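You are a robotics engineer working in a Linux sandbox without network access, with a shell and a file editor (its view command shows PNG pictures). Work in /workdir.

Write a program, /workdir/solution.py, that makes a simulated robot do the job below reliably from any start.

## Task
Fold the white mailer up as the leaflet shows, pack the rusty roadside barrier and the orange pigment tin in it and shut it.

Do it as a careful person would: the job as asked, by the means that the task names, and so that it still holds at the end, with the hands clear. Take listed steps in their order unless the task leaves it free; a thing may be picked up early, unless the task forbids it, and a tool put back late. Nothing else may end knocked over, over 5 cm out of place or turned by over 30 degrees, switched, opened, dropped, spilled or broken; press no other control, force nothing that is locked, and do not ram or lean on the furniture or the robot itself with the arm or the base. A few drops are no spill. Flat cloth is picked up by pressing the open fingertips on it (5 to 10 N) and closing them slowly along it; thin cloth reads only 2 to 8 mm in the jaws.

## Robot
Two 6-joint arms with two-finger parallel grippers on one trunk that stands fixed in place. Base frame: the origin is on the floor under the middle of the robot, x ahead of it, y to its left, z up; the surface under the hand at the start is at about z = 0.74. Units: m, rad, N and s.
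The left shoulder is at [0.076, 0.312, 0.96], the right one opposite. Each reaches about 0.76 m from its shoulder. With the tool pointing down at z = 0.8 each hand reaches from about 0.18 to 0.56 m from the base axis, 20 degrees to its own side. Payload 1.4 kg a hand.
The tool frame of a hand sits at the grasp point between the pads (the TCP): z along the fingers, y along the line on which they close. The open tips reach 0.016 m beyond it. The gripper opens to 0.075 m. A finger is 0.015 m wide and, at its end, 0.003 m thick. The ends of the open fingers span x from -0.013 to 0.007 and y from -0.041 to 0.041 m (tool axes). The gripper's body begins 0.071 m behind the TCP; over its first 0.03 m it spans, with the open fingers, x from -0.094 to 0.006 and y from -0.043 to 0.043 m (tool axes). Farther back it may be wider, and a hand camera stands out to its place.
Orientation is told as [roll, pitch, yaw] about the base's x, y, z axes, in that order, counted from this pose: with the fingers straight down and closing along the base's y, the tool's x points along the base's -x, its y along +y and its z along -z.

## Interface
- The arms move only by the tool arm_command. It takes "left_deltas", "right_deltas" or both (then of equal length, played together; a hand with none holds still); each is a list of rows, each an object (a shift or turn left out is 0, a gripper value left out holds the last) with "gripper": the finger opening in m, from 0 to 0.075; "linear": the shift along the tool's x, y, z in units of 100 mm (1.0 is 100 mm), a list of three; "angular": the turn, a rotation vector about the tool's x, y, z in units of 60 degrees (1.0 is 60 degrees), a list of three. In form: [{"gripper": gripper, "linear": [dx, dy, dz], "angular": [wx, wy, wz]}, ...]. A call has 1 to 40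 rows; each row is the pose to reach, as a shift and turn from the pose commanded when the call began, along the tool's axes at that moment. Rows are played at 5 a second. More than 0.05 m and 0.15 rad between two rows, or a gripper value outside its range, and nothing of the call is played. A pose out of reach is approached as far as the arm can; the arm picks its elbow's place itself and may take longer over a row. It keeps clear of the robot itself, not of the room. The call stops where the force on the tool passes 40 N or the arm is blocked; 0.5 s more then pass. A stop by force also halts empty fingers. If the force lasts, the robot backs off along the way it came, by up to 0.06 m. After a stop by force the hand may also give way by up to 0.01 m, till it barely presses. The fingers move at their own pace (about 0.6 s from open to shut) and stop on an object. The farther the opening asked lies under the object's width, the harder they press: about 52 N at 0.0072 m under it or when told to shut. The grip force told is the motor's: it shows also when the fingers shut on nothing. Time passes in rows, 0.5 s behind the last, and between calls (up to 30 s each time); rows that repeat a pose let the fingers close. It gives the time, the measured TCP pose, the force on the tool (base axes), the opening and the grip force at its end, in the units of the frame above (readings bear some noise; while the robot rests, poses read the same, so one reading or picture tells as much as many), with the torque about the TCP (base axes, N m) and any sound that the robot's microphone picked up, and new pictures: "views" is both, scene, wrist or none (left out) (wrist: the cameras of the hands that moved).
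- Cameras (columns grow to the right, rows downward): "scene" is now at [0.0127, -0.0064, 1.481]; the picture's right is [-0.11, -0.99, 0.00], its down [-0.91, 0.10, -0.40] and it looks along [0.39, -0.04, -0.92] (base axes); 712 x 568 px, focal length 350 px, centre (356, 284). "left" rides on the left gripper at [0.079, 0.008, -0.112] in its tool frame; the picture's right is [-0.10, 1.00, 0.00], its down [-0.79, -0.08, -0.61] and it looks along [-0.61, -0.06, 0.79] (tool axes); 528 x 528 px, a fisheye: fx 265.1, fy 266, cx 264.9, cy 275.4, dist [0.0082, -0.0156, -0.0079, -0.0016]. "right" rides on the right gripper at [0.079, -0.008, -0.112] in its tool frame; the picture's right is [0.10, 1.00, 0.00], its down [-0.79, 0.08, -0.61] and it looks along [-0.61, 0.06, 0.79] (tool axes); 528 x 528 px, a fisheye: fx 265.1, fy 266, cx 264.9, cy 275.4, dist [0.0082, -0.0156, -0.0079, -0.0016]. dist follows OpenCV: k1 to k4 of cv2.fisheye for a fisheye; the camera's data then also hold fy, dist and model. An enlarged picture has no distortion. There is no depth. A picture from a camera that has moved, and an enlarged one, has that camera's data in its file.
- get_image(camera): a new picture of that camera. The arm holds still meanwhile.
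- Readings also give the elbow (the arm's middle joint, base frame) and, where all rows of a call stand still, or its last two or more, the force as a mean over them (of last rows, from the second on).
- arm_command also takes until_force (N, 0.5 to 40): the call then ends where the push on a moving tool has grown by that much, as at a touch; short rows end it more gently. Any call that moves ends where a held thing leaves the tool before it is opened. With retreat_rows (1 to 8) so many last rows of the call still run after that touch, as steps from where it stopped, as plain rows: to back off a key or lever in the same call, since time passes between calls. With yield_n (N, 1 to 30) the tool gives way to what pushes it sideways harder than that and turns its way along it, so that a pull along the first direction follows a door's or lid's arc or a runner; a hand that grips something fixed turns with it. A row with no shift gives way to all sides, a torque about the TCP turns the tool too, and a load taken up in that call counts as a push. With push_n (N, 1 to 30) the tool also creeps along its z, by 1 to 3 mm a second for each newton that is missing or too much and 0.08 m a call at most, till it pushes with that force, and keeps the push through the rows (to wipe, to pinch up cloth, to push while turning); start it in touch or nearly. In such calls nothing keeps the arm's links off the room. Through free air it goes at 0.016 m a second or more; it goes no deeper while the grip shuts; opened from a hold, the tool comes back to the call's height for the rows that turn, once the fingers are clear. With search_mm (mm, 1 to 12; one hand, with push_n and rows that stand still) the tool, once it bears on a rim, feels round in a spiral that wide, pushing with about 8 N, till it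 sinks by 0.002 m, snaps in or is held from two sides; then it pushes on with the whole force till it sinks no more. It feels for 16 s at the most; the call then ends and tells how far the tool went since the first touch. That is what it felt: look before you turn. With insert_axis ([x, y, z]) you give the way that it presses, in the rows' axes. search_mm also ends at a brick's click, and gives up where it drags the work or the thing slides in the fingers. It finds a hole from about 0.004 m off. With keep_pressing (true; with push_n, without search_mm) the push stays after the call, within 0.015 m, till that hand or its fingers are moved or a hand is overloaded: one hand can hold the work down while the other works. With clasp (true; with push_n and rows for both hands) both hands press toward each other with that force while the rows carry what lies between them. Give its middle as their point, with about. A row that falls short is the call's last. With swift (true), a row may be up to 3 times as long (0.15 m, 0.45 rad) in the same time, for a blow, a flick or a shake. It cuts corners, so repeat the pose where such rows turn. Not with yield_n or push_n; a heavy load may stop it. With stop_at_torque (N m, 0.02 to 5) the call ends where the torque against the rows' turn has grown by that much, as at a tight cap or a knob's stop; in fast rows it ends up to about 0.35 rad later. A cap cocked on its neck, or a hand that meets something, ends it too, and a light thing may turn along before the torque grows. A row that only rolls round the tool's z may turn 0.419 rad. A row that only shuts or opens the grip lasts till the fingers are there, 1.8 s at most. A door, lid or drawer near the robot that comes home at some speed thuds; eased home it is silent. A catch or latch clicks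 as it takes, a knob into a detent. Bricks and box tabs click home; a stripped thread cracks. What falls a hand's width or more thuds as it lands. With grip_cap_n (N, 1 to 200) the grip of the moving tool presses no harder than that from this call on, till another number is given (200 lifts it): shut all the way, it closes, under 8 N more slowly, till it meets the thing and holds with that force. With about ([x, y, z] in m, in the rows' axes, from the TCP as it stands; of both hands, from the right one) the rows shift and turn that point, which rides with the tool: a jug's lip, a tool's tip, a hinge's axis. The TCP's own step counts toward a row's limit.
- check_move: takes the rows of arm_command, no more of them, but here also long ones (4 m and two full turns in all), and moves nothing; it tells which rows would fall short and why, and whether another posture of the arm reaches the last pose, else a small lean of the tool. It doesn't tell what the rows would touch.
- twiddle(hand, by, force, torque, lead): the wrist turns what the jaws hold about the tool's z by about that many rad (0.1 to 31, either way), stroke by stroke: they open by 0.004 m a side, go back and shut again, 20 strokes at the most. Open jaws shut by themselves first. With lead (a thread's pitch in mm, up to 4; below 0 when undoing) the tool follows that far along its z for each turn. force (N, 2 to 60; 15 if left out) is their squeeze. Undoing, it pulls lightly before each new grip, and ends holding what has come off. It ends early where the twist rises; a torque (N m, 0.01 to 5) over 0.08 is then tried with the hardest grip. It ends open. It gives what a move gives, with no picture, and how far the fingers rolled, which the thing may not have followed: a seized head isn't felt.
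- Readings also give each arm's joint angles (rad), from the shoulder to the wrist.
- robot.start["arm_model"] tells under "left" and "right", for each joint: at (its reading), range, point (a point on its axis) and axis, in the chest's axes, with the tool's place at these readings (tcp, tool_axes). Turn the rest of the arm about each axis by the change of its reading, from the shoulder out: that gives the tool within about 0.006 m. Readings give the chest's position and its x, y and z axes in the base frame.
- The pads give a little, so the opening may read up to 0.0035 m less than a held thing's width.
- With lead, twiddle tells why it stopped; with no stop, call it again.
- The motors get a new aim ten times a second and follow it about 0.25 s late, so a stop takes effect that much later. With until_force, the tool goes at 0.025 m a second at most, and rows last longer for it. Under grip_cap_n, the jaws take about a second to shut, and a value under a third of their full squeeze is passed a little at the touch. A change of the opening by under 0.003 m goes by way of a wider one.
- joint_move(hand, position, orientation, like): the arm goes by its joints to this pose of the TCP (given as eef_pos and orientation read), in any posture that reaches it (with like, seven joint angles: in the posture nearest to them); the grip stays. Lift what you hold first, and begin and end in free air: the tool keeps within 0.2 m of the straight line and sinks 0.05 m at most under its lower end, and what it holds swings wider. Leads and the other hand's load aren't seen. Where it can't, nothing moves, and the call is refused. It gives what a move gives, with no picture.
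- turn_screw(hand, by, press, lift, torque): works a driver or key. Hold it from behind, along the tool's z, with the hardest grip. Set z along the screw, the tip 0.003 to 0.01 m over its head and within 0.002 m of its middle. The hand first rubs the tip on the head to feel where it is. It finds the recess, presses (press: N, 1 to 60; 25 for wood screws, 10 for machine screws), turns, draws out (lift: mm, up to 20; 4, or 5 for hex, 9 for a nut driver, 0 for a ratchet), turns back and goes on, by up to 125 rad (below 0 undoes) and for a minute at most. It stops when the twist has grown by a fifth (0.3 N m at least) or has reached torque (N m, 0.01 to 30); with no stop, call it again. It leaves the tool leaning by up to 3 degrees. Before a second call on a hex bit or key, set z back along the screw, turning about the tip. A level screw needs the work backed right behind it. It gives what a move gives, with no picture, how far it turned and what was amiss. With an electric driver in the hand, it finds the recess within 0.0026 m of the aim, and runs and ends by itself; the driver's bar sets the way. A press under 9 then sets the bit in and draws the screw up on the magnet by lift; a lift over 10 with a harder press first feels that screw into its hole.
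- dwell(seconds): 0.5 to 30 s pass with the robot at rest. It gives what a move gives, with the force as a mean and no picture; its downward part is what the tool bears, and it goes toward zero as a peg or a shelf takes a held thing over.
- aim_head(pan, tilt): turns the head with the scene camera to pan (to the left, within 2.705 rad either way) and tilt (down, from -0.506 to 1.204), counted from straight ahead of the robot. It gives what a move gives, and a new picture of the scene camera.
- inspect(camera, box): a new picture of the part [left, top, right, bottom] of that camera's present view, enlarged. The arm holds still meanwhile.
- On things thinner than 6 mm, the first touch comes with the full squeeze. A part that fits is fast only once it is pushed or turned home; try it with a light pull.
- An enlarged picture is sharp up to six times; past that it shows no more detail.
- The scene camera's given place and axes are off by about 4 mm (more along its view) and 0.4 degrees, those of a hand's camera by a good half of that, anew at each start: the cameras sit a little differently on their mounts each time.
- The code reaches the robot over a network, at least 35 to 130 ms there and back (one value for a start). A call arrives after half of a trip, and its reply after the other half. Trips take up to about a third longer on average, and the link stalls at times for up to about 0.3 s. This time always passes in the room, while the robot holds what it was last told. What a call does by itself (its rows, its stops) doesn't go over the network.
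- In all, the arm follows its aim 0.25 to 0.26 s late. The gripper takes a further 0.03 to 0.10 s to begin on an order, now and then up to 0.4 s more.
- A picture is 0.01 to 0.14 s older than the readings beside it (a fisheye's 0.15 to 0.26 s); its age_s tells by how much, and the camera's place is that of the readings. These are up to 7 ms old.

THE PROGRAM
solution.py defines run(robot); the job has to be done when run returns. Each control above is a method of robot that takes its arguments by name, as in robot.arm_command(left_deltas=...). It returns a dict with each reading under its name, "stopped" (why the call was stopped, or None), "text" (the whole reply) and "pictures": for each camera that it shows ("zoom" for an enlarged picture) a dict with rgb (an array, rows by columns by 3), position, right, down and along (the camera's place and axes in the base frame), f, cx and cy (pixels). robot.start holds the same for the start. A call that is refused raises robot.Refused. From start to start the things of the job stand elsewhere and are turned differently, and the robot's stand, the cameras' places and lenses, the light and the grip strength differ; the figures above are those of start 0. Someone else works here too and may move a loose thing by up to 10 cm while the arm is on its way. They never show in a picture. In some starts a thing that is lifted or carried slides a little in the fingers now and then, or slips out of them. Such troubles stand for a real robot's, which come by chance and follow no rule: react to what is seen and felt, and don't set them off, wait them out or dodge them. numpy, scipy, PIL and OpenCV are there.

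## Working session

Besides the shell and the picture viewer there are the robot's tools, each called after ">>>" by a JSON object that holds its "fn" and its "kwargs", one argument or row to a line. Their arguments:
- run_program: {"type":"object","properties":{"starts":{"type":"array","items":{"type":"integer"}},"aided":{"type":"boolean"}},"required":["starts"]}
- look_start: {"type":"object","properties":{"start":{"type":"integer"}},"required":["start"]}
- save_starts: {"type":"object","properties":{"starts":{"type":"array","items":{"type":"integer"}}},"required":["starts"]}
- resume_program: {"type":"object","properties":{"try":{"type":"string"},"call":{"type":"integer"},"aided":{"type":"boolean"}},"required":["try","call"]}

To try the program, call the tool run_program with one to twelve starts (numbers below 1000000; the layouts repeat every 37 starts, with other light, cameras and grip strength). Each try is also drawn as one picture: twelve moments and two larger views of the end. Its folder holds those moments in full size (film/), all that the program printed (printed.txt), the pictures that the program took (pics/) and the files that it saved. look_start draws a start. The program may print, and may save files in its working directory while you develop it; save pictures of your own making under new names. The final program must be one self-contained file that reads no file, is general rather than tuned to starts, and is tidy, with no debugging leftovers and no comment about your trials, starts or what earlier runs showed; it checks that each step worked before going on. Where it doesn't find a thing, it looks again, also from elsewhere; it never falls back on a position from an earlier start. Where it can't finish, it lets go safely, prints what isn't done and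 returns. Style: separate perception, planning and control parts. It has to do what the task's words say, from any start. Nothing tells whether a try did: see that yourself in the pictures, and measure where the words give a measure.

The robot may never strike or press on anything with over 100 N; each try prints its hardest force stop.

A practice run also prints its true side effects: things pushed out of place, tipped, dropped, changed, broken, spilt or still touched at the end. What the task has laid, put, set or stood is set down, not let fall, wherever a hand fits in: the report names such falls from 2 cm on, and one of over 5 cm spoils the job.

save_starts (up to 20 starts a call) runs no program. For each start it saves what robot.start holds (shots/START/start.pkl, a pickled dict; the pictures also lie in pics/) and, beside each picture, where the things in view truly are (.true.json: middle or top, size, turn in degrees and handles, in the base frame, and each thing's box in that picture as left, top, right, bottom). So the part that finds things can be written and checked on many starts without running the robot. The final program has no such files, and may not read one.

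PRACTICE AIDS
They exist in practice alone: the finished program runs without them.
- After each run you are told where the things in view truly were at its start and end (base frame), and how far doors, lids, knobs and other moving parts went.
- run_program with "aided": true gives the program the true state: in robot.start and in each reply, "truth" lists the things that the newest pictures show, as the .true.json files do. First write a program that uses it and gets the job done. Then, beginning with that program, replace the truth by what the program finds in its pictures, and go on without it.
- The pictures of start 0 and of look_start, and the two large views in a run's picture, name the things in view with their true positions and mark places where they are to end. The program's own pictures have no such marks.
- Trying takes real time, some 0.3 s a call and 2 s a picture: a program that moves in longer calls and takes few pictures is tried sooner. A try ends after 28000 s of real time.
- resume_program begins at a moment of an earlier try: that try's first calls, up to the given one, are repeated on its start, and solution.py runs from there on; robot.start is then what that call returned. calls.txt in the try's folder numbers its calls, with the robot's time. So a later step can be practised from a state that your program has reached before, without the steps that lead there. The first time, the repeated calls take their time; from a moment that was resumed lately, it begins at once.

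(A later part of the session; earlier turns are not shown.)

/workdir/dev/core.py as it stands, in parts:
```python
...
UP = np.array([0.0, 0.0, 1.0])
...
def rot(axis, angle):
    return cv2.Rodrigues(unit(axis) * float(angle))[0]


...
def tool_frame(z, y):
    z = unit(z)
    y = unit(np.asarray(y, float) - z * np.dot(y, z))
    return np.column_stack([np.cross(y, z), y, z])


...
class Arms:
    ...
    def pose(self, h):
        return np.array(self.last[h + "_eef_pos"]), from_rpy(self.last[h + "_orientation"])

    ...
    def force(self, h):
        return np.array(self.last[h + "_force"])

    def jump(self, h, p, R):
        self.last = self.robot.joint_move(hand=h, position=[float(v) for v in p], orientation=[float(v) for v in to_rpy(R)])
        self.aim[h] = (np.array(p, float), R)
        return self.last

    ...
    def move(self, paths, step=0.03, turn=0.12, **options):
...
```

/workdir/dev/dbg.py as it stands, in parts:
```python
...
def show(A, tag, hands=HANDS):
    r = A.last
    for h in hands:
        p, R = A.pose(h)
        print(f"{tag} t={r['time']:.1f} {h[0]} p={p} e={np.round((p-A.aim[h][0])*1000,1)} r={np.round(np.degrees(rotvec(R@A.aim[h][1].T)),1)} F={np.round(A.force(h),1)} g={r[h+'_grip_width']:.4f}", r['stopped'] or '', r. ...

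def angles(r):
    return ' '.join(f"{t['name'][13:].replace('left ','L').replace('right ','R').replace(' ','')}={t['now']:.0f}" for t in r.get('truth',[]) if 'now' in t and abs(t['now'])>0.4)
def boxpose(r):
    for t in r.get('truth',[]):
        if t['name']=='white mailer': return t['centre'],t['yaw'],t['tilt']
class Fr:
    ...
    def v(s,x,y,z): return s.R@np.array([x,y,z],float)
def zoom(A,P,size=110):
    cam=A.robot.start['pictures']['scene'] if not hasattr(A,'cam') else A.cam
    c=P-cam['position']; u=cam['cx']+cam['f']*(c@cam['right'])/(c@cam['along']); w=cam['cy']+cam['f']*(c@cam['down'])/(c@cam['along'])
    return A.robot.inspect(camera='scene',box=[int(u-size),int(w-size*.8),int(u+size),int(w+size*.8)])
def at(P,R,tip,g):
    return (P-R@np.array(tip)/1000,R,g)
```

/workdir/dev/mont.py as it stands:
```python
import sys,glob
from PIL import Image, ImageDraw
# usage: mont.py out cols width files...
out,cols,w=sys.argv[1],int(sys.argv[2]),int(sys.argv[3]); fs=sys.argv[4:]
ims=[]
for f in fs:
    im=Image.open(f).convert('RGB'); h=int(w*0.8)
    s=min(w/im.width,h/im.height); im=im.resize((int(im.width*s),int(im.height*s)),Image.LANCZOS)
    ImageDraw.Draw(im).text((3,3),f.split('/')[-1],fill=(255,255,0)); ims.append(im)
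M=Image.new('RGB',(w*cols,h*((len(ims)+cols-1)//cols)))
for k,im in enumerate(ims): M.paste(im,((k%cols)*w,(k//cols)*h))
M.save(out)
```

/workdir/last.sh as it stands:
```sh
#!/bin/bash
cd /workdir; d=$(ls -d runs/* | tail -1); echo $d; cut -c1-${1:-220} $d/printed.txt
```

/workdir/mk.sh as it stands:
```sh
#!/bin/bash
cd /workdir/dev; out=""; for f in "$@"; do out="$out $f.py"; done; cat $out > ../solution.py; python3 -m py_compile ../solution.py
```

```bash
cd /workdir; ./last.sh | head -40;  d=$(ls -d runs/* | tail -1); python3 dev/mont.py pics/m.png 4 420 $(ls $d/pics/*.png | grep -v 000_)
```

```text
runs/005_start0
hold t=4.0 l p=[0.4491 0.1916 0.7541] e=[ 4.1 -1.5 29.1] r=[-2.6 -0.4  0.2] F=[-7.4  4.4 14.3] g=0.0000  
[[ 0.6157 -0.5572  0.5572]
 [-0.788  -0.4353  0.4353]
 [ 0.     -0.7071 -0.7071]]
above t=8.7 r p=[0.3614 0.0195 0.7875] e=[0.7 0.5 2. ] r=[ 0.5 -0.  -0.2] F=[0.9 0.3 1.6] g=0.0400  
   tip [  44.9 -144.    22. ]  ([0.447, 0.14, 0.741], -52.0, 0)
     ([0.447, 0.14, 0.741], -52.0, 0)
down t=10.4 r p=[0.3609 0.0188 0.7622] e=[ 0.2 -0.2  2.7] r=[ 0.4 -0.1 -0.2] F=[-1.3 -2.3  3.1] g=0.0400  
   tip [  45.2 -144.8   -3.3]  ([0.447, 0.14, 0.741], -52.0, 0)
     ([0.447, 0.14, 0.741], -52.0, 0)
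push t=11.8 r p=[0.365  0.0231 0.7631] e=[0. 0. 0.] r=[0. 0. 0.] F=[ 0.8  1.  -0.7] g=0.0400 stopped in row 3 (right hand): the force on the tool passed its limit at 40 N (the readings are from after the stop); the comma
   tip [  44.5 -139.    -2.4]  ([0.447, 0.14, 0.741], -52.0, 0)
     ([0.447, 0.14, 0.741], -52.0, 0)
lift t=13.6 r p=[0.3952 0.0462 0.7711] e=[-0.9 -0.5  0.6] r=[ 0.2 -0.3 -0.1] F=[-2.4 -1.3 -2.9] g=0.0400  
   tip [  44.9 -100.9    5.6]  ([0.447, 0.14, 0.741], -52.0, 0)
     ([0.447, 0.14, 0.741], -52.0, 0)
lift t=14.9 r p=[0.3979 0.0473 0.7744] e=[-2.2 -2.5 -6.1] r=[-0.5  0.4  0.1] F=[-0.3  0.  -1.5] g=0.0400  
   tip [ 45.7 -98.5   9. ]  ([0.447, 0.14, 0.741], -52.0, 0)
     ([0.447, 0.14, 0.741], -52.0, 0)
lift t=16.1 r p=[0.4017 0.0504 0.7856] e=[-2.3 -2.5 -4.9] r=[-0.4  0.3  0.1] F=[-1.4 -0.2 -1.7] g=0.0400  
   tip [ 45.6 -93.6  20.2]  ([0.447, 0.14, 0.741], -52.0, 0)
     ([0.447, 0.14, 0.741], -52.0, 0)
lift t=17.3 r p=[0.4096 0.0565 0.7949] e=[-2.3 -2.5 -5.6] r=[-0.5  0.3  0.1] F=[-0.3 -0.4 -2.4] g=0.0400  
   tip [ 45.7 -83.6  29.5]  ([0.447, 0.14, 0.741], -52.0, 0)
     ([0.447, 0.14, 0.741], -52.0, 0)
90 t=18.6 r p=[0.4265 0.0705 0.808 ] e=[-1.2 -0.8  0.5] r=[ 0.1 -0.1  0.2] F=[-5.7 -5.5  2.5] g=0.0400  
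   tip [ 45.  -61.4  42.5]  ([0.447, 0.14, 0.741], -52.0, 0)
     ([0.447, 0.14, 0.741], -52.0, 0)
back t=21.0 r p=[0.3813 0.0326 0.8036] e=[ 0.9 -1.8 -3.9] r=[-0.6  0.5  0.3] F=[ 2.5  2.  -1.5] g=0.0400  
   tip [  47.1 -120.7   38.2]  ([0.447, 0.14, 0.741], -52.0, 0)
     ([0.447, 0.14, 0.741], -52.0, 0)
low t=22.4 r p=[0.3807 0.0336 0.7862] e=[ 0.3 -0.8  0.7] r=[-0.2  0.1  0.4] F=[-0.8 -3.3  2.4] g=0.0400  
   tip [  45.9 -120.3   20.8]  ([0.447, 0.14, 0.741], -52.0, 0)
in t=24.2 r p=[0.4105 0.0583 0.8004] e=[-1.4 -0.7 -0.1] r=[ 0.1 -0.1  0.1] F=[-2.3 -1.3  1.4] g=0.0400  
   tip [ 44.7 -81.5  34.9]  ([0.447, 0.14, 0.741], -52.0, 0)
120 t=26.1 r p=[0.4465 0.0862 0.8078] e=[-0.9 -0.5  0.3] r=[ 0.1 -0.2  0.1] F=[-3.  -3.4  0.4] g=0.0400  
   tip [ 44.9 -35.9  42.3]  ([0.447, 0.14, 0.741], -52.0, 0)
     ([0.447, 0.14, 0.741], -52.0, 0)
back t=29.0 r p=[0.3808 0.033  0.8035] e=[ 0.4 -1.4 -4. ] r=[-0.6  0.4  0.4] F=[ 2.1  1.3 -2. ] g=0.0400  
```

View /workdir/pics/m.png

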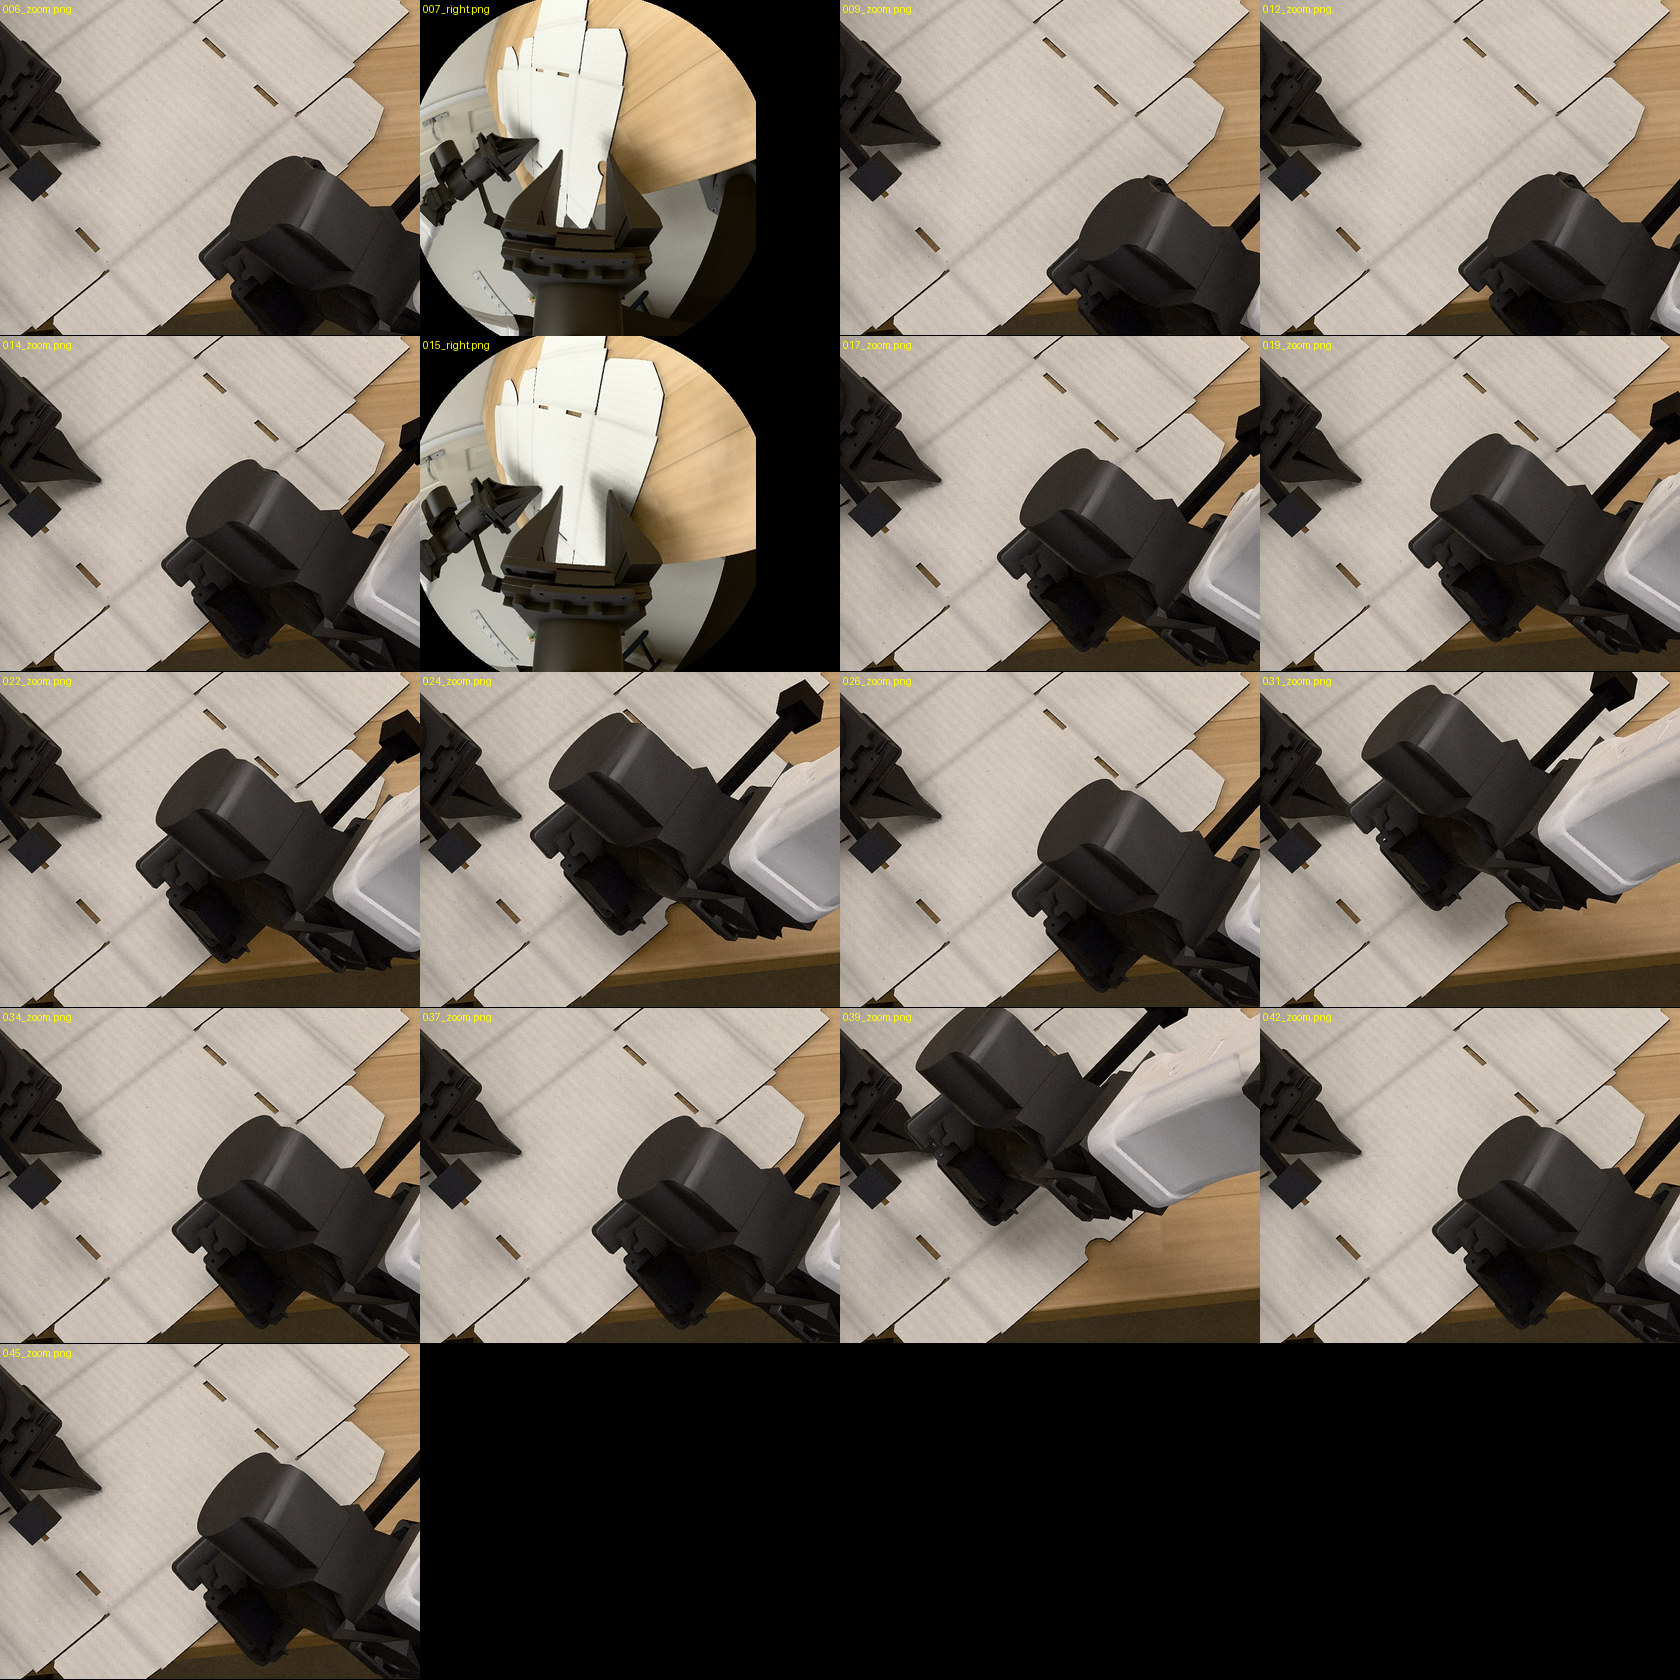

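```bash
cd /workdir && cat >> dev/dbg.py <<'EOF'
import builtins
_log=open('log.txt','w')
def print(*a,**k):
    builtins.print(*a,**k,file=_log,flush=True)
def wz(A,h,box=(165,110,365,290)):
    return A.robot.inspect(camera=h,box=list(box))
EOF
cat > last.sh <<'EOF'
#!/bin/bash
cd /workdir; d=$(ls -d runs/* | tail -1); echo $d; cut -c1-${1:-220} $d/log.txt $d/printed.txt
EOF
cat > pm.sh <<'EOF'
#!/bin/bash
cd /workdir; d=$(ls -d runs/* | tail -1); python3 dev/mont.py pics/m.png ${1:-4} ${2:-400} $(ls $d/pics/*.png | grep -v /000_ | grep -E "${3:-png}")
EOF
chmod +x pm.sh
cat > dev/e3.py <<'EOF'
def run(robot):
    A=Arms(robot); A.cam=robot.start['pictures']['scene']
    c,yaw,_=boxpose(robot.start); B=Fr(c,yaw)
    RL=tool_frame(B.v(0.35,-0.1,-1),B.v(-1,0,0))
    TIP=(0,0,16)
    A.jump('left',*at(B.p(-35,30,120),RL,TIP,0)[:2])
    A.move({'left':[at(B.p(-35,30,30),RL,TIP,0.0),at(B.p(-35,30,-30),RL,TIP,0.0)]},step=0.01); show(A,'hold',['left'])
    RR=tool_frame(B.v(0,1,-1),B.v(0,-1,0))
    g=0.04; F=(0,g*500,16)
    A.jump('right',*at(B.p(45,-140,100),RR,F,g)[:2])
    def go(x,y,z,tag,pic=True,step=0.003):
        A.move({'right':[at(B.p(x,y,z),RR,F,g)]},step=step)
        p,R=A.pose('right'); print(tag,(x,y,z),'tip',np.round(B.R.T@(p+R@np.array(F)/1000-B.o)*1000,1),'F',np.round(B.R.T@A.force('right'),1),A.last['stopped'])
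        if pic:
            r=wz(A,'right',(200,130,400,310)); print('   ',angles(r),boxpose(r))
    go(45,-145,20,'above',0,0.02)
    go(45,-145,-8,'down')
    go(45,-135,-8,'push')
    go(45,-125,-8,'push')
    go(45,-110,-8,'push')
    go(45,-100,5,'lift')
    go(45,-95,15,'lift')
    go(45,-90,25,'lift')
    go(45,-80,35,'lift')
    go(45,-60,42,'90')
    go(45,-120,42,'back',1,0.008)
    go(45,-120,20,'low',False,0.008)
    go(45,-80,35,'in',False,0.008)
    go(45,-35,42,'120',1,0.008)
    go(45,-120,42,'back',1,0.008)
    A.last=robot.dwell(seconds=10); r=zoom(A,B.p(20,-60,20),70); print('   ',angles(r),boxpose(r))
    go(45,-10,38,'140',1,0.008)
    go(45,-120,42,'back',1,0.008)
    A.last=robot.dwell(seconds=10); r=zoom(A,B.p(20,-60,20),70); print('   ',angles(r),boxpose(r))
EOF
./mk.sh core dbg e3
```

```text
(no output)
```

>>> {"fn": "run_program", "kwargs": {
  "starts": [0],
  "aided": true
}}

```text
start 0: the program ran to its end; ended at 64 s after 38 calls; force stops 0; side effects: order box is still touched; picture: runs/006_start0/film.png
truly, at the start (base frame, m): white mailer middle [0.445, 0.142, 0.741], turned -52.0 degrees; rusty roadside barrier middle [0.484, -0.181, 0.752], turned 99.0 degrees; white mailer inside top [0.448, 0.144, 0.743], turned -52.0 degrees; orange pigment tin middle [0.58, -0.167, 0.749], turned 85.0 degrees; green rag middle [0.427, -0.524, 0.761], its own corners [[0.432, -0.464, 0.742], [0.345, -0.499, 0.742], [0.502, -0.503, 0.764], [0.529, -0.512, 0.741]], 24% lying open; white mailer left inner wall middle [0.32, 0.301, 0.741], turned to 0.0 degrees (shut 90.0, open 0.0); white mailer left wall top middle [0.342, 0.273, 0.741], turned to 0.0 degrees (shut 90.0, open 0.0); white mailer left back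 ear middle [0.442, 0.295, 0.741], turned to 0.0 degrees (shut 90.0, open 0.0); white mailer left lid wing middle [0.523, 0.345, 0.741], turned to 0.0 degrees (shut 90.0, open 0.0); white mailer left outer wall middle [0.364, 0.245, 0.741], turned to 0.0 degrees (shut 90.0, open 0.0); orange t-shirt middle [0.672, -0.572, 0.784], its own corners (two of the hem, then the upper outer ends) [[0.578, -0.581, 0.743], [0.682, -0.553, 0.742], [0.591, -0.701, 0.752], [0.603, -0.513, 0.741]], the middle of its top edge [0.782, -0.605, 0.745], 12% lying open; white mailer left front ear middle [0.296, 0.181, 0.741], turned to -0.0 degrees (shut 90.0, open 0.0); white mailer lid middle [0.592, 0.257, 0.741], turned to -0.0 degrees (shut 90.0, open 0.0); white mailer back wall middle [0.519, 0.2, 0.741], turned to -0.0 degrees (shut 90.0, open 0.0)
truly, at the end (base frame, m): white mailer middle [0.459, 0.141, 0.741], turned -50.0 degrees; rusty roadside barrier middle [0.484, -0.181, 0.752], turned 99.0 degrees; white mailer inside top [0.462, 0.143, 0.743], turned -50.0 degrees; orange pigment tin middle [0.58, -0.167, 0.749], turned 85.0 degrees; white mailer back wall middle [0.531, 0.201, 0.741], turned to 0.0 degrees (shut 90.0, open 0.0); white mailer front wall middle [0.386, 0.081, 0.742], turned to -0.0 degrees (shut 90.0, open 0.0); white mailer left outer wall middle [0.375, 0.242, 0.741], turned to 0.0 degrees (shut 90.0, open 0.0); white mailer left back ear middle [0.452, 0.294, 0.742], turned to 0.0 degrees (shut 90.0, open 0.0); white mailer right front ear middle [0.465, -0.013, 0.742], turned to 0.0 degrees (shut 90.0, open 0.0); white mailer left wall top middle [0.353, 0.269, 0.742], turned to -0.0 degrees (shut 90.0, open 0.0); white mailer left front ear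 middle [0.309, 0.176, 0.742], turned to 0.0 degrees (shut 90.0, open 0.0); white mailer lid middle [0.603, 0.259, 0.742], turned to -0.0 degrees (shut 90.0, open 0.0); white mailer left inner wall middle [0.33, 0.297, 0.742], turned to -0.0 degrees (shut 90.0, open 0.0); white mailer left lid wing middle [0.532, 0.346, 0.742], turned to 0.0 degrees (shut 90.0, open 0.0); white mailer right back ear middle [0.608, 0.105, 0.742], turned to 0.0 degrees (shut 90.0, open 0.0); white mailer right outer wall middle [0.542, 0.04, 0.742], turned to 0.0 degrees (shut 90.0, open 0.0)
truly, parts that move: white mailer left inner wall turns from 90 (shut) to 0 (open) degrees: 0 at the start, 0 to 0 on the way, -0 at the end; white mailer left wall top turns from 90 (shut) to 0 (open) degrees: 0 at the start, 0 to 0 on the way, -0 at the end; white mailer left back ear turns from 90 (shut) to 0 (open) degrees: 0 at the start, 0 to 0 on the way, 0 at the end; white mailer left lid wing turns from 90 (shut) to 0 (open) degrees: 0 at the start, 0 to 0 on the way, 0 at the end; white mailer left outer wall turns from 90 (shut) to 0 (open) degrees: 0 at the start, 0 to 0 on the way, 0 at the end; white mailer left front ear turns from 90 (shut) to 0 (open) degrees: -0 at the start, -0 to -0 on the way, 0 at the end; white mailer lid turns from 90 (shut) to 0 (open) degrees: -0 at the start, -0 to -0 on the way, -0 at the end; white mailer back wall turns from 90 (shut) to 0 (open) degrees: -0 at the start, -0 to -0 on the way, 0 at the end
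```

```bash
cd /workdir; ./last.sh; ./pm.sh 4 360
```

```text
runs/006_start0
hold t=5.0 l p=[0.4483 0.1919 0.7541] e=[ 3.3 -1.2 29.1] r=[-2.6 -0.2  0.4] F=[-7.3  4.2 14.4] g=0.0000  
above (45, -145, 20) tip [  44.4 -144.    21.9] F [ 0.9 -1.1  3.1] None
down (45, -145, -8) tip [  44.9 -144.8   -3.2] F [ 1.4 -2.5  4.6] None
     ([0.446, 0.14, 0.741], -52.0, 0)
push (45, -135, -8) tip [  43.2 -135.1   -1.7] F [ 0.  -2.4  3.2] None
     ([0.447, 0.14, 0.741], -52.0, 0)
push (45, -125, -8) tip [  42.  -125.4   -2.9] F [-0.5 -6.1  5.3] None
     ([0.447, 0.14, 0.741], -52.0, 0)
push (45, -110, -8) tip [  47.1 -117.7   -2.6] F [  0.7 -10.5   8.8] None
     ([0.455, 0.141, 0.741], -51.0, 0)
lift (45, -100, 5) tip [  48.5 -114.8   -1.6] F [ 0.4 -8.7  3.2] None
     ([0.458, 0.141, 0.741], -51.0, 0)
lift (45, -95, 15) tip [  49.1 -114.7   -0.8] F [-0.5 -5.4  0.7] None
     ([0.458, 0.141, 0.741], -51.0, 0)
lift (45, -90, 25) tip [ 47.1 -96.5  17.9] F [-0.7 -0.1 -0.8] None
     ([0.458, 0.141, 0.741], -50.0, 0)
lift (45, -80, 35) tip [ 45.1 -82.4  30.6] F [ 0.2 -1.  -0.9] None
     ([0.458, 0.141, 0.741], -50.0, 0)
90 (45, -60, 42) tip [ 44.  -60.3  44.3] F [-0.5 -2.1  1. ] None
     ([0.458, 0.141, 0.741], -50.0, 0)
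back (45, -120, 42) tip [  45.5 -120.8   38.7] F [-0.7  5.4 -3.5] None
     ([0.458, 0.141, 0.741], -50.0, 0)
low (45, -120, 20) tip [  44.3 -119.    22.3] F [ 0.  -0.1  2.4] None
in (45, -80, 35) tip [ 44.4 -80.2  36.6] F [ 1.3 -5.8  2.4] None
120 (45, -35, 42) tip [ 44.3 -35.2  43.6] F [ 1.1 -6.3  1.2] None
     ([0.458, 0.141, 0.741], -50.0, 0)
back (45, -120, 42) tip [  45.3 -120.3   39.2] F [-0.5  2.3 -1.5] None
     ([0.458, 0.141, 0.741], -50.0, 0)
     ([0.458, 0.141, 0.741], -50.0, 0)
140 (45, -10, 38) tip [ 43.7 -10.5  40.6] F [ 0.8 -8.9  2.8] None
     ([0.459, 0.141, 0.741], -50.0, 0)
back (45, -120, 42) tip [  45.9 -119.6   38.7] F [-0.   2.4 -1.5] None
     ([0.459, 0.141, 0.741], -50.0, 0)
     ([0.459, 0.141, 0.741], -50.0, 0)
```

View /workdir/pics/m.png

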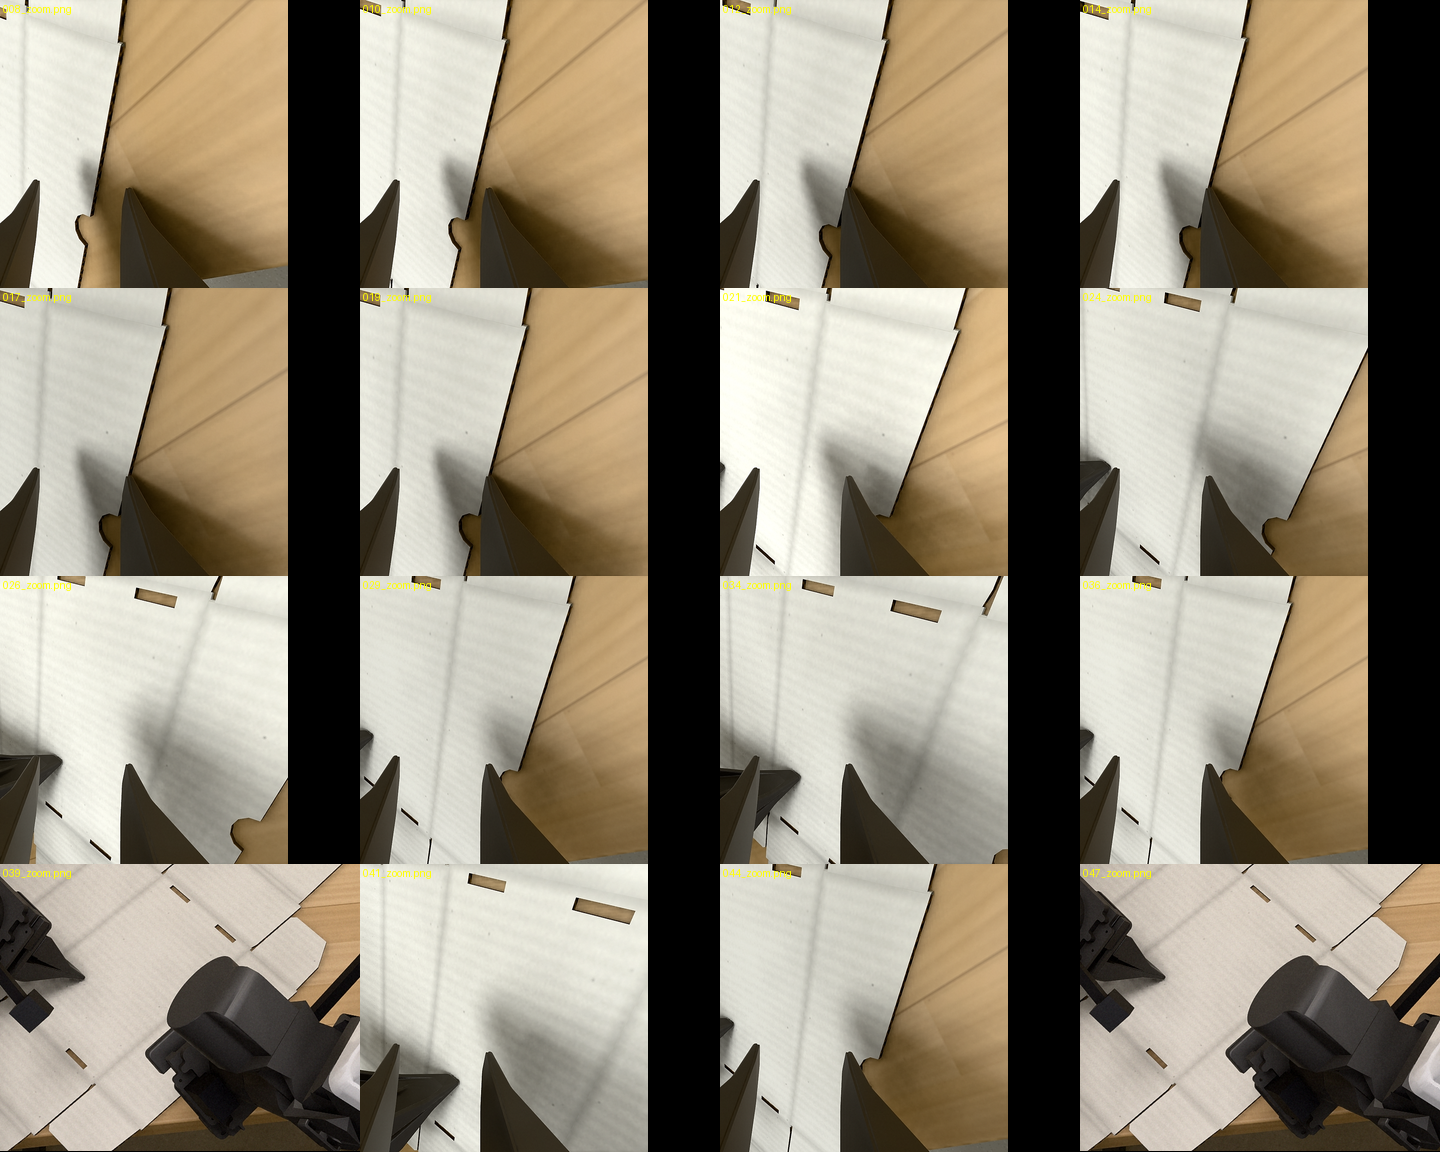

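```bash
cd /workdir && cat > dev/e3.py <<'EOF'
def run(robot):
    A=Arms(robot); A.cam=robot.start['pictures']['scene']
    c,yaw,_=boxpose(robot.start); B=Fr(c,yaw)
    RL=tool_frame(B.v(0.35,-0.1,-1),B.v(-1,0,0))
    TIP=(0,0,16)
    A.jump('left',*at(B.p(-35,30,120),RL,TIP,0)[:2])
    A.move({'left':[at(B.p(-35,30,30),RL,TIP,0.0),at(B.p(-35,30,-50),RL,TIP,0.0)]},step=0.01); show(A,'hold',['left'])
    g=0.04; F=(0,g*500,16)
    first=True
    for lean,roll,yw in ((15,0,0),(5,0,0),(28,0,0),(20,10,-10),(20,-10,10),(60,0,0)):
        RR=rot(UP,np.radians(yw))@rot(B.v(0,1,0),np.radians(roll))@tool_frame(B.v(0,np.tan(np.radians(lean)),-1),B.v(0,-1,0))
        if first: A.jump('right',*at(B.p(45,-140,100),RR,F,g)[:2]); first=False
        print('variant',lean,roll,yw)
        def go(x,y,z,tag,pic=True,step=0.003):
            A.move({'right':[at(B.p(x,y,z),RR,F,g)]},step=step)
            p,R=A.pose('right'); s=''
            if pic:
                r=wz(A,'right',(230,170,370,290)); s=(angles(r),boxpose(r))
            print(' ',tag,(x,y,z),'tip',np.round(B.R.T@(p+R@np.array(F)/1000-B.o)*1000,1),'F',np.round(B.R.T@A.force('right'),1),A.last['stopped'] or '',s)
        go(45,-145,20,'above',0,0.02)
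        go(45,-140,-6,'down',0)
        go(45,-110,-6,'push')
        go(45,-105,12,'lift')
        go(45,-100,22,'lift')
        go(45,-150,30,'back',0,0.01)
        r=wz(A,'right',(230,170,370,290)); print('  rest',angles(r))
        c,yaw,_=boxpose(r); B=Fr(c,yaw)
        if angles(r): 
            go(45,-150,70,'up',0,0.02); go(45,-115,70,'up',0,0.02); go(45,-115,0,'flatten',0,0.008); go(45,-115,30,'up',0,0.02)
EOF
./mk.sh core dbg e3
```

```text
(no output)
```

>>> {"fn": "run_program", "kwargs": {
  "starts": [0],
  "aided": true
}}

```text
start 0: the program ran to its end; ended at 87 s after 67 calls; force stops 0; side effects: order box is still touched; picture: runs/007_start0/film.png
truly, at the start (base frame, m): white mailer middle [0.445, 0.142, 0.741], turned -52.0 degrees; rusty roadside barrier middle [0.484, -0.181, 0.752], turned 99.0 degrees; white mailer inside top [0.448, 0.144, 0.743], turned -52.0 degrees; orange pigment tin middle [0.58, -0.167, 0.749], turned 85.0 degrees; green rag middle [0.427, -0.524, 0.761], its own corners [[0.432, -0.464, 0.742], [0.345, -0.499, 0.742], [0.502, -0.503, 0.764], [0.529, -0.512, 0.741]], 24% lying open; white mailer left inner wall middle [0.32, 0.301, 0.741], turned to 0.0 degrees (shut 90.0, open 0.0); white mailer left wall top middle [0.342, 0.273, 0.741], turned to 0.0 degrees (shut 90.0, open 0.0); white mailer left back ear middle [0.442, 0.295, 0.741], turned to 0.0 degrees (shut 90.0, open 0.0); white mailer left lid wing middle [0.523, 0.345, 0.741], turned to 0.0 degrees (shut 90.0, open 0.0); white mailer left outer wall middle [0.364, 0.245, 0.741], turned to 0.0 degrees (shut 90.0, open 0.0); orange t-shirt middle [0.672, -0.572, 0.784], its own corners (two of the hem, then the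 upper outer ends) [[0.578, -0.581, 0.743], [0.682, -0.553, 0.742], [0.591, -0.701, 0.752], [0.603, -0.513, 0.741]], the middle of its top edge [0.782, -0.605, 0.745], 12% lying open; white mailer left front ear middle [0.296, 0.181, 0.741], turned to -0.0 degrees (shut 90.0, open 0.0); white mailer lid middle [0.592, 0.257, 0.741], turned to -0.0 degrees (shut 90.0, open 0.0); white mailer back wall middle [0.519, 0.2, 0.741], turned to -0.0 degrees (shut 90.0, open 0.0)
truly, at the end (base frame, m): white mailer middle [0.457, 0.133, 0.741], turned -52.0 degrees; rusty roadside barrier middle [0.484, -0.181, 0.752], turned 99.0 degrees; white mailer inside top [0.46, 0.135, 0.743], turned -52.0 degrees; orange pigment tin middle [0.58, -0.167, 0.749], turned 85.0 degrees; white mailer back wall middle [0.531, 0.191, 0.741], turned to 0.0 degrees (shut 90.0, open 0.0); white mailer left outer wall middle [0.375, 0.235, 0.742], turned to 0.2 degrees (shut 90.0, open 0.0); white mailer left back ear middle [0.453, 0.286, 0.742], turned to 0.1 degrees (shut 90.0, open 0.0); white mailer front wall middle [0.383, 0.074, 0.742], turned to -0.0 degrees (shut 90.0, open 0.0); white mailer right front ear middle [0.46, -0.021, 0.742], turned to -0.0 degrees (shut 90.0, open 0.0); white mailer left wall top middle [0.353, 0.263, 0.742], turned to -0.0 degrees (shut 90.0, open 0.0); white mailer left front ear middle [0.308, 0.171, 0.742], turned to 0.0 degrees (shut 90.0, open 0.0); white mailer lid middle [0.603, 0.249, 0.742], turned to -0.0 degrees (shut 90.0, open 0.0); white mailer left inner wall middle [0.331, 0.291, 0.742], turned to -0.0 degrees (shut 90.0, open 0.0); white mailer left lid wing middle [0.534, 0.336, 0.741], turned to 0.0 degrees (shut 90.0, open 0.0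); white mailer right back ear middle [0.605, 0.094, 0.742], turned to 0.0 degrees (shut 90.0, open 0.0); white mailer right outer wall middle [0.538, 0.03, 0.742], turned to 0.1 degrees (shut 90.0, open 0.0)
truly, parts that move: white mailer left inner wall turns from 90 (shut) to 0 (open) degrees: 0 at the start, 0 to 0 on the way, -0 at the end; white mailer left wall top turns from 90 (shut) to 0 (open) degrees: 0 at the start, 0 to 0 on the way, -0 at the end; white mailer left back ear turns from 90 (shut) to 0 (open) degrees: 0 at the start, 0 to 0.1 on the way, 0.1 at the end; white mailer left lid wing turns from 90 (shut) to 0 (open) degrees: 0 at the start, 0 to 0 on the way, 0 at the end; white mailer left outer wall turns from 90 (shut) to 0 (open) degrees: 0 at the start, 0 to 0.3 on the way, 0.2 at the end; white mailer left front ear turns from 90 (shut) to 0 (open) degrees: -0 at the start, -0 to -0 on the way, 0 at the end; white mailer lid turns from 90 (shut) to 0 (open) degrees: -0 at the start, -0 to -0 on the way, -0 at the end; white mailer back wall turns from 90 (shut) to 0 (open) degrees: -0 at the start, -0 to -0 on the way, 0 at the end
```

```bash
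cd /workdir; ./last.sh 150 | grep -v above; ./pm.sh 8 200
```

```text
runs/007_start0
hold t=5.4 l p=[0.4544 0.1889 0.7531] e=[ 9.4 -4.2 48.1] r=[-5.1 -1.2  0.5] F=[-8.5  6.9 22.2] g=0.0000  
variant 15 0 0
  down (45, -140, -6) tip [  44.7 -142.     1.4] F [ 0.2 -4.6  3.7]  
  push (45, -110, -6) tip [  44.4 -140.6    2.2] F [-0.8 -8.4  7.5]  ('', ([0.452, 0.136, 0.741], -52.0, 0))
  lift (45, -105, 12) tip [  43.5 -107.    10.7] F [ 0.4 -2.1  0. ]  ('', ([0.453, 0.136, 0.741], -52.0, 0))
  lift (45, -100, 22) tip [  43.5 -102.2   18.9] F [ 0.2 -1.3 -0.6]  ('', ([0.453, 0.136, 0.741], -52.0, 0))
  back (45, -150, 30) tip [  46.5 -149.9   28.3] F [-0.4  5.  -2. ]  
  rest 
variant 5 0 0
  down (45, -140, -6) tip [  44.6 -142.1    3.1] F [-0.2 -4.6  3.8]  
  push (45, -110, -6) tip [  44.4 -128.3    3.6] F [ 0.  -8.3  5.6]  ('', ([0.453, 0.136, 0.741], -52.0, 0))
  lift (45, -105, 12) tip [  46.  -127.1    7.2] F [ 0.5 -6.   0.3]  ('frontwall=2', ([0.454, 0.135, 0.741], -52.0, 0))
  lift (45, -100, 22) tip [  43.3 -101.6   20.7] F [ 0.5 -3.3 -0.4]  ('frontwall=1', ([0.455, 0.135, 0.741], -52.0, 0))
  back (45, -150, 30) tip [  46.2 -150.2   26.8] F [-0.1  5.8 -0.6]  
  rest frontwall=1
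  up (45, -150, 70) tip [  45.  -151.6   65.7] F [-0.  -0.2 -2.3]  
  up (45, -115, 70) tip [  42.5 -117.1   70.6] F [ 1.3 -8.4 -1.2]  
  flatten (45, -115, 0) tip [  43.1 -113.8    5.8] F [-0.4 -4.9  3.3]  
  up (45, -115, 30) tip [  44.4 -118.7   24.4] F [ 0.2 -0.4 -1.9]  
variant 28 0 0
  down (45, -140, -6) tip [  45.1 -141.5   -1.3] F [ 1.3 -3.7  3.6]  
  push (45, -110, -6) tip [  46.1 -140.2   -0.4] F [ -1.3 -17.9  14.9]  ('', ([0.455, 0.134, 0.741], -52.0, 0))
  lift (45, -105, 12) tip [  45.  -104.9   14.1] F [ 0.7 -2.4  1.1]  ('', ([0.455, 0.134, 0.741], -52.0, 0))
  lift (45, -100, 22) tip [  44.8 -102.2   19.3] F [-0.5 -1.  -0.4]  ('', ([0.455, 0.134, 0.741], -52.0, 0))
  back (45, -150, 30) tip [  46.6 -150.    27.3] F [-1.1  3.6 -0.9]  
  rest 
variant 20 10 -10
  down (45, -140, -6) tip [  44.1 -142.3   -0.2] F [ 1.4 -3.6  6.5]  
  push (45, -110, -6) tip [  45.2 -141.     0.8] F [ -0.8 -10.6  11. ]  ('', ([0.456, 0.134, 0.741], -52.0, 0))
  lift (45, -105, 12) tip [  44.3 -103.8   14.7] F [ 0.9 -8.3  1.6]  ('', ([0.456, 0.134, 0.741], -52.0, 0))
  lift (45, -100, 22) tip [  45.  -100.5   21.4] F [ 0.1 -2.3 -0.7]  ('', ([0.456, 0.134, 0.741], -52.0, 0))
  back (45, -150, 30) tip [  45.5 -150.1   27.3] F [ 0.7  3.1 -1.5]  
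  rest 
variant 20 -10 10
  down (45, -140, -6) tip [  46.2 -142.6    1.8] F [ 1.6 -8.7  6.9]  
  push (45, -110, -6) tip [  46.2 -141.1    2.9] F [ -0.9 -12.2  11.5]  ('', ([0.456, 0.133, 0.741], -52.0, 0))
  lift (45, -105, 12) tip [  44.8 -104.8   14.2] F [-0.1 -4.1  1.2]  ('', ([0.456, 0.133, 0.741], -52.0, 0))
  lift (45, -100, 22) tip [  44.2 -102.    20.4] F [-0.6 -1.3 -1.3]  ('', ([0.456, 0.133, 0.741], -52.0, 0))
  back (45, -150, 30) tip [  45.6 -150.4   27.7] F [-0.5  4.4 -0.9]  
  rest 
variant 60 0 0
  down (45, -140, -6) tip [  45.4 -143.7    8. ] F [-0.3 -0.   1.4]  
  push (45, -110, -6) tip [  43.6 -113.3    9.3] F [ 0.2 -2.3  2.4]  ('', ([0.457, 0.133, 0.741], -52.0, 0))
  lift (45, -105, 12) tip [  44.9 -110.4   22.1] F [-0.2 -2.7 -4.3]  ('', ([0.457, 0.133, 0.741], -52.0, 0))
  lift (45, -100, 22) tip [  44.7 -105.2   32. ] F [-0.1 -1.2 -2.3]  ('', ([0.457, 0.133, 0.741], -52.0, 0))
  back (45, -150, 30) tip [  45.6 -153.3   40.9] F [-0.3  2.9 -3.1]  
  rest 
```

View /workdir/pics/m.png

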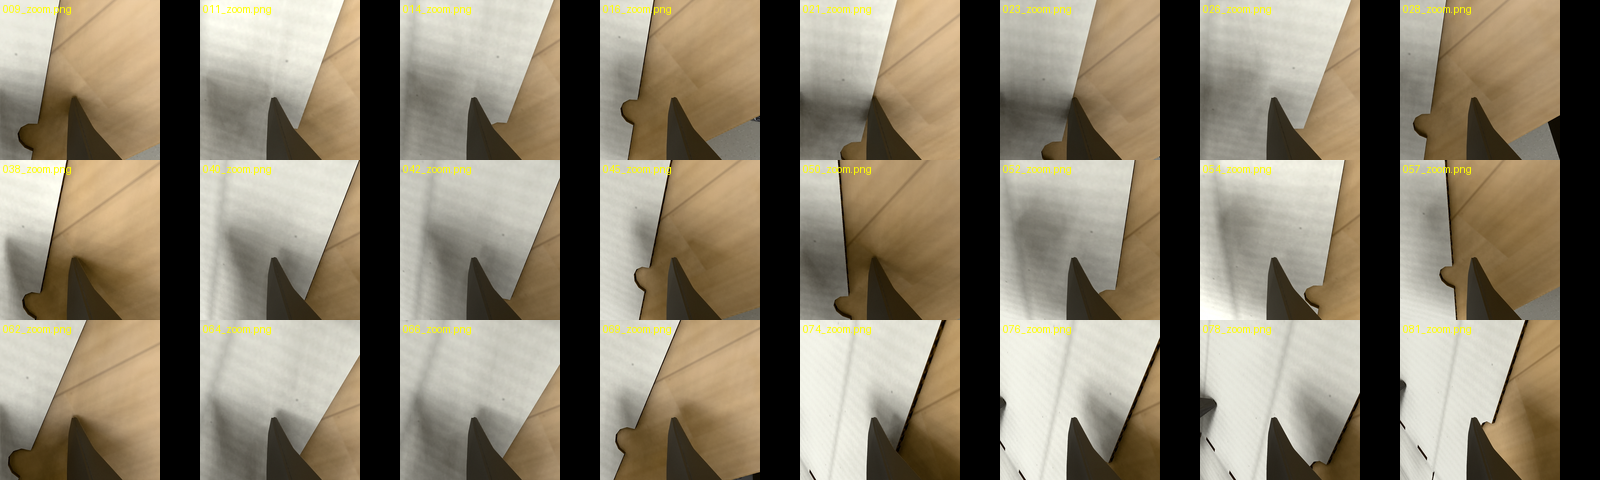

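```bash
cd /workdir && sed -i "s/{t\['now'\]:.0f}/{t['now']:.1f}/" dev/dbg.py && cat > dev/e3.py <<'EOF'
def run(robot):
    A=Arms(robot); A.cam=robot.start['pictures']['scene']
    c,yaw,_=boxpose(robot.start); B=Fr(c,yaw)
    RL=tool_frame(B.v(0.2,-0.25,-1),B.v(-1,0,0))
    TIP=(0,0,16)
    A.jump('left',*at(B.p(-25,30,120),RL,TIP,0)[:2])
    A.move({'left':[at(B.p(-25,30,30),RL,TIP,0.0),at(B.p(-25,30,0),RL,TIP,0.0),at(B.p(-30,20,-50),RL,TIP,0.0)]},step=0.01); show(A,'hold',['left'])
    g=0.04; F=(0,g*500,16)
    first=True
    for lean,push,speed in ((5,-85,0.002),(5,-85,0.01),(15,-90,0.003),(-3,-85,0.003)):
        R0=tool_frame(B.v(0,0,-1),B.v(0,-1,0))
        R1=tool_frame(B.v(0,np.tan(np.radians(lean)),-1),B.v(0,-1,0))
        RR=R0
        if first: A.jump('right',*at(B.p(40,-140,100),RR,F,g)[:2]); first=False
        print('variant',lean,push,speed)
        def go(x,y,z,tag,pic=True,step=0.003):
            A.move({'right':[at(B.p(x,y,z),RR,F,g)]},step=step)
            p,R=A.pose('right'); r=A.last
            if pic: r=wz(A,'right',(230,170,370,290))
            print(' ',tag,(x,y,z),'tip',np.round(B.R.T@(p+R@np.array(F)/1000-B.o)*1000,1),'F',np.round(B.R.T@A.force('right'),1),A.last['stopped'] or '',angles(r),boxpose(r))
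        go(40,-138,20,'above',0,0.02)
        go(40,-136,-2,'down',1)
        go(40,-112,-1,'push',0)
        RR=R1
        go(40,push,0,'push')
        for z,dy in ((12,0),(22,0),(32,3),(42,6)):
            go(40,push+dy,z,'lift',z==22,speed)
        go(40,-150,40,'back',0,0.01)
        r=wz(A,'right',(230,170,370,290)); print('  rest',angles(r))
        c,yaw,_=boxpose(r); B=Fr(c,yaw)
        if angles(r): 
            go(40,-150,80,'up',0,0.02); go(40,-85,80,'up',0,0.02); go(40,-105,40,'up',0,0.02); go(40,-115,-10,'flatten',0,0.008); go(40,-115,30,'up',0,0.02)
EOF
./mk.sh core dbg e3
```

```text
(no output)
```

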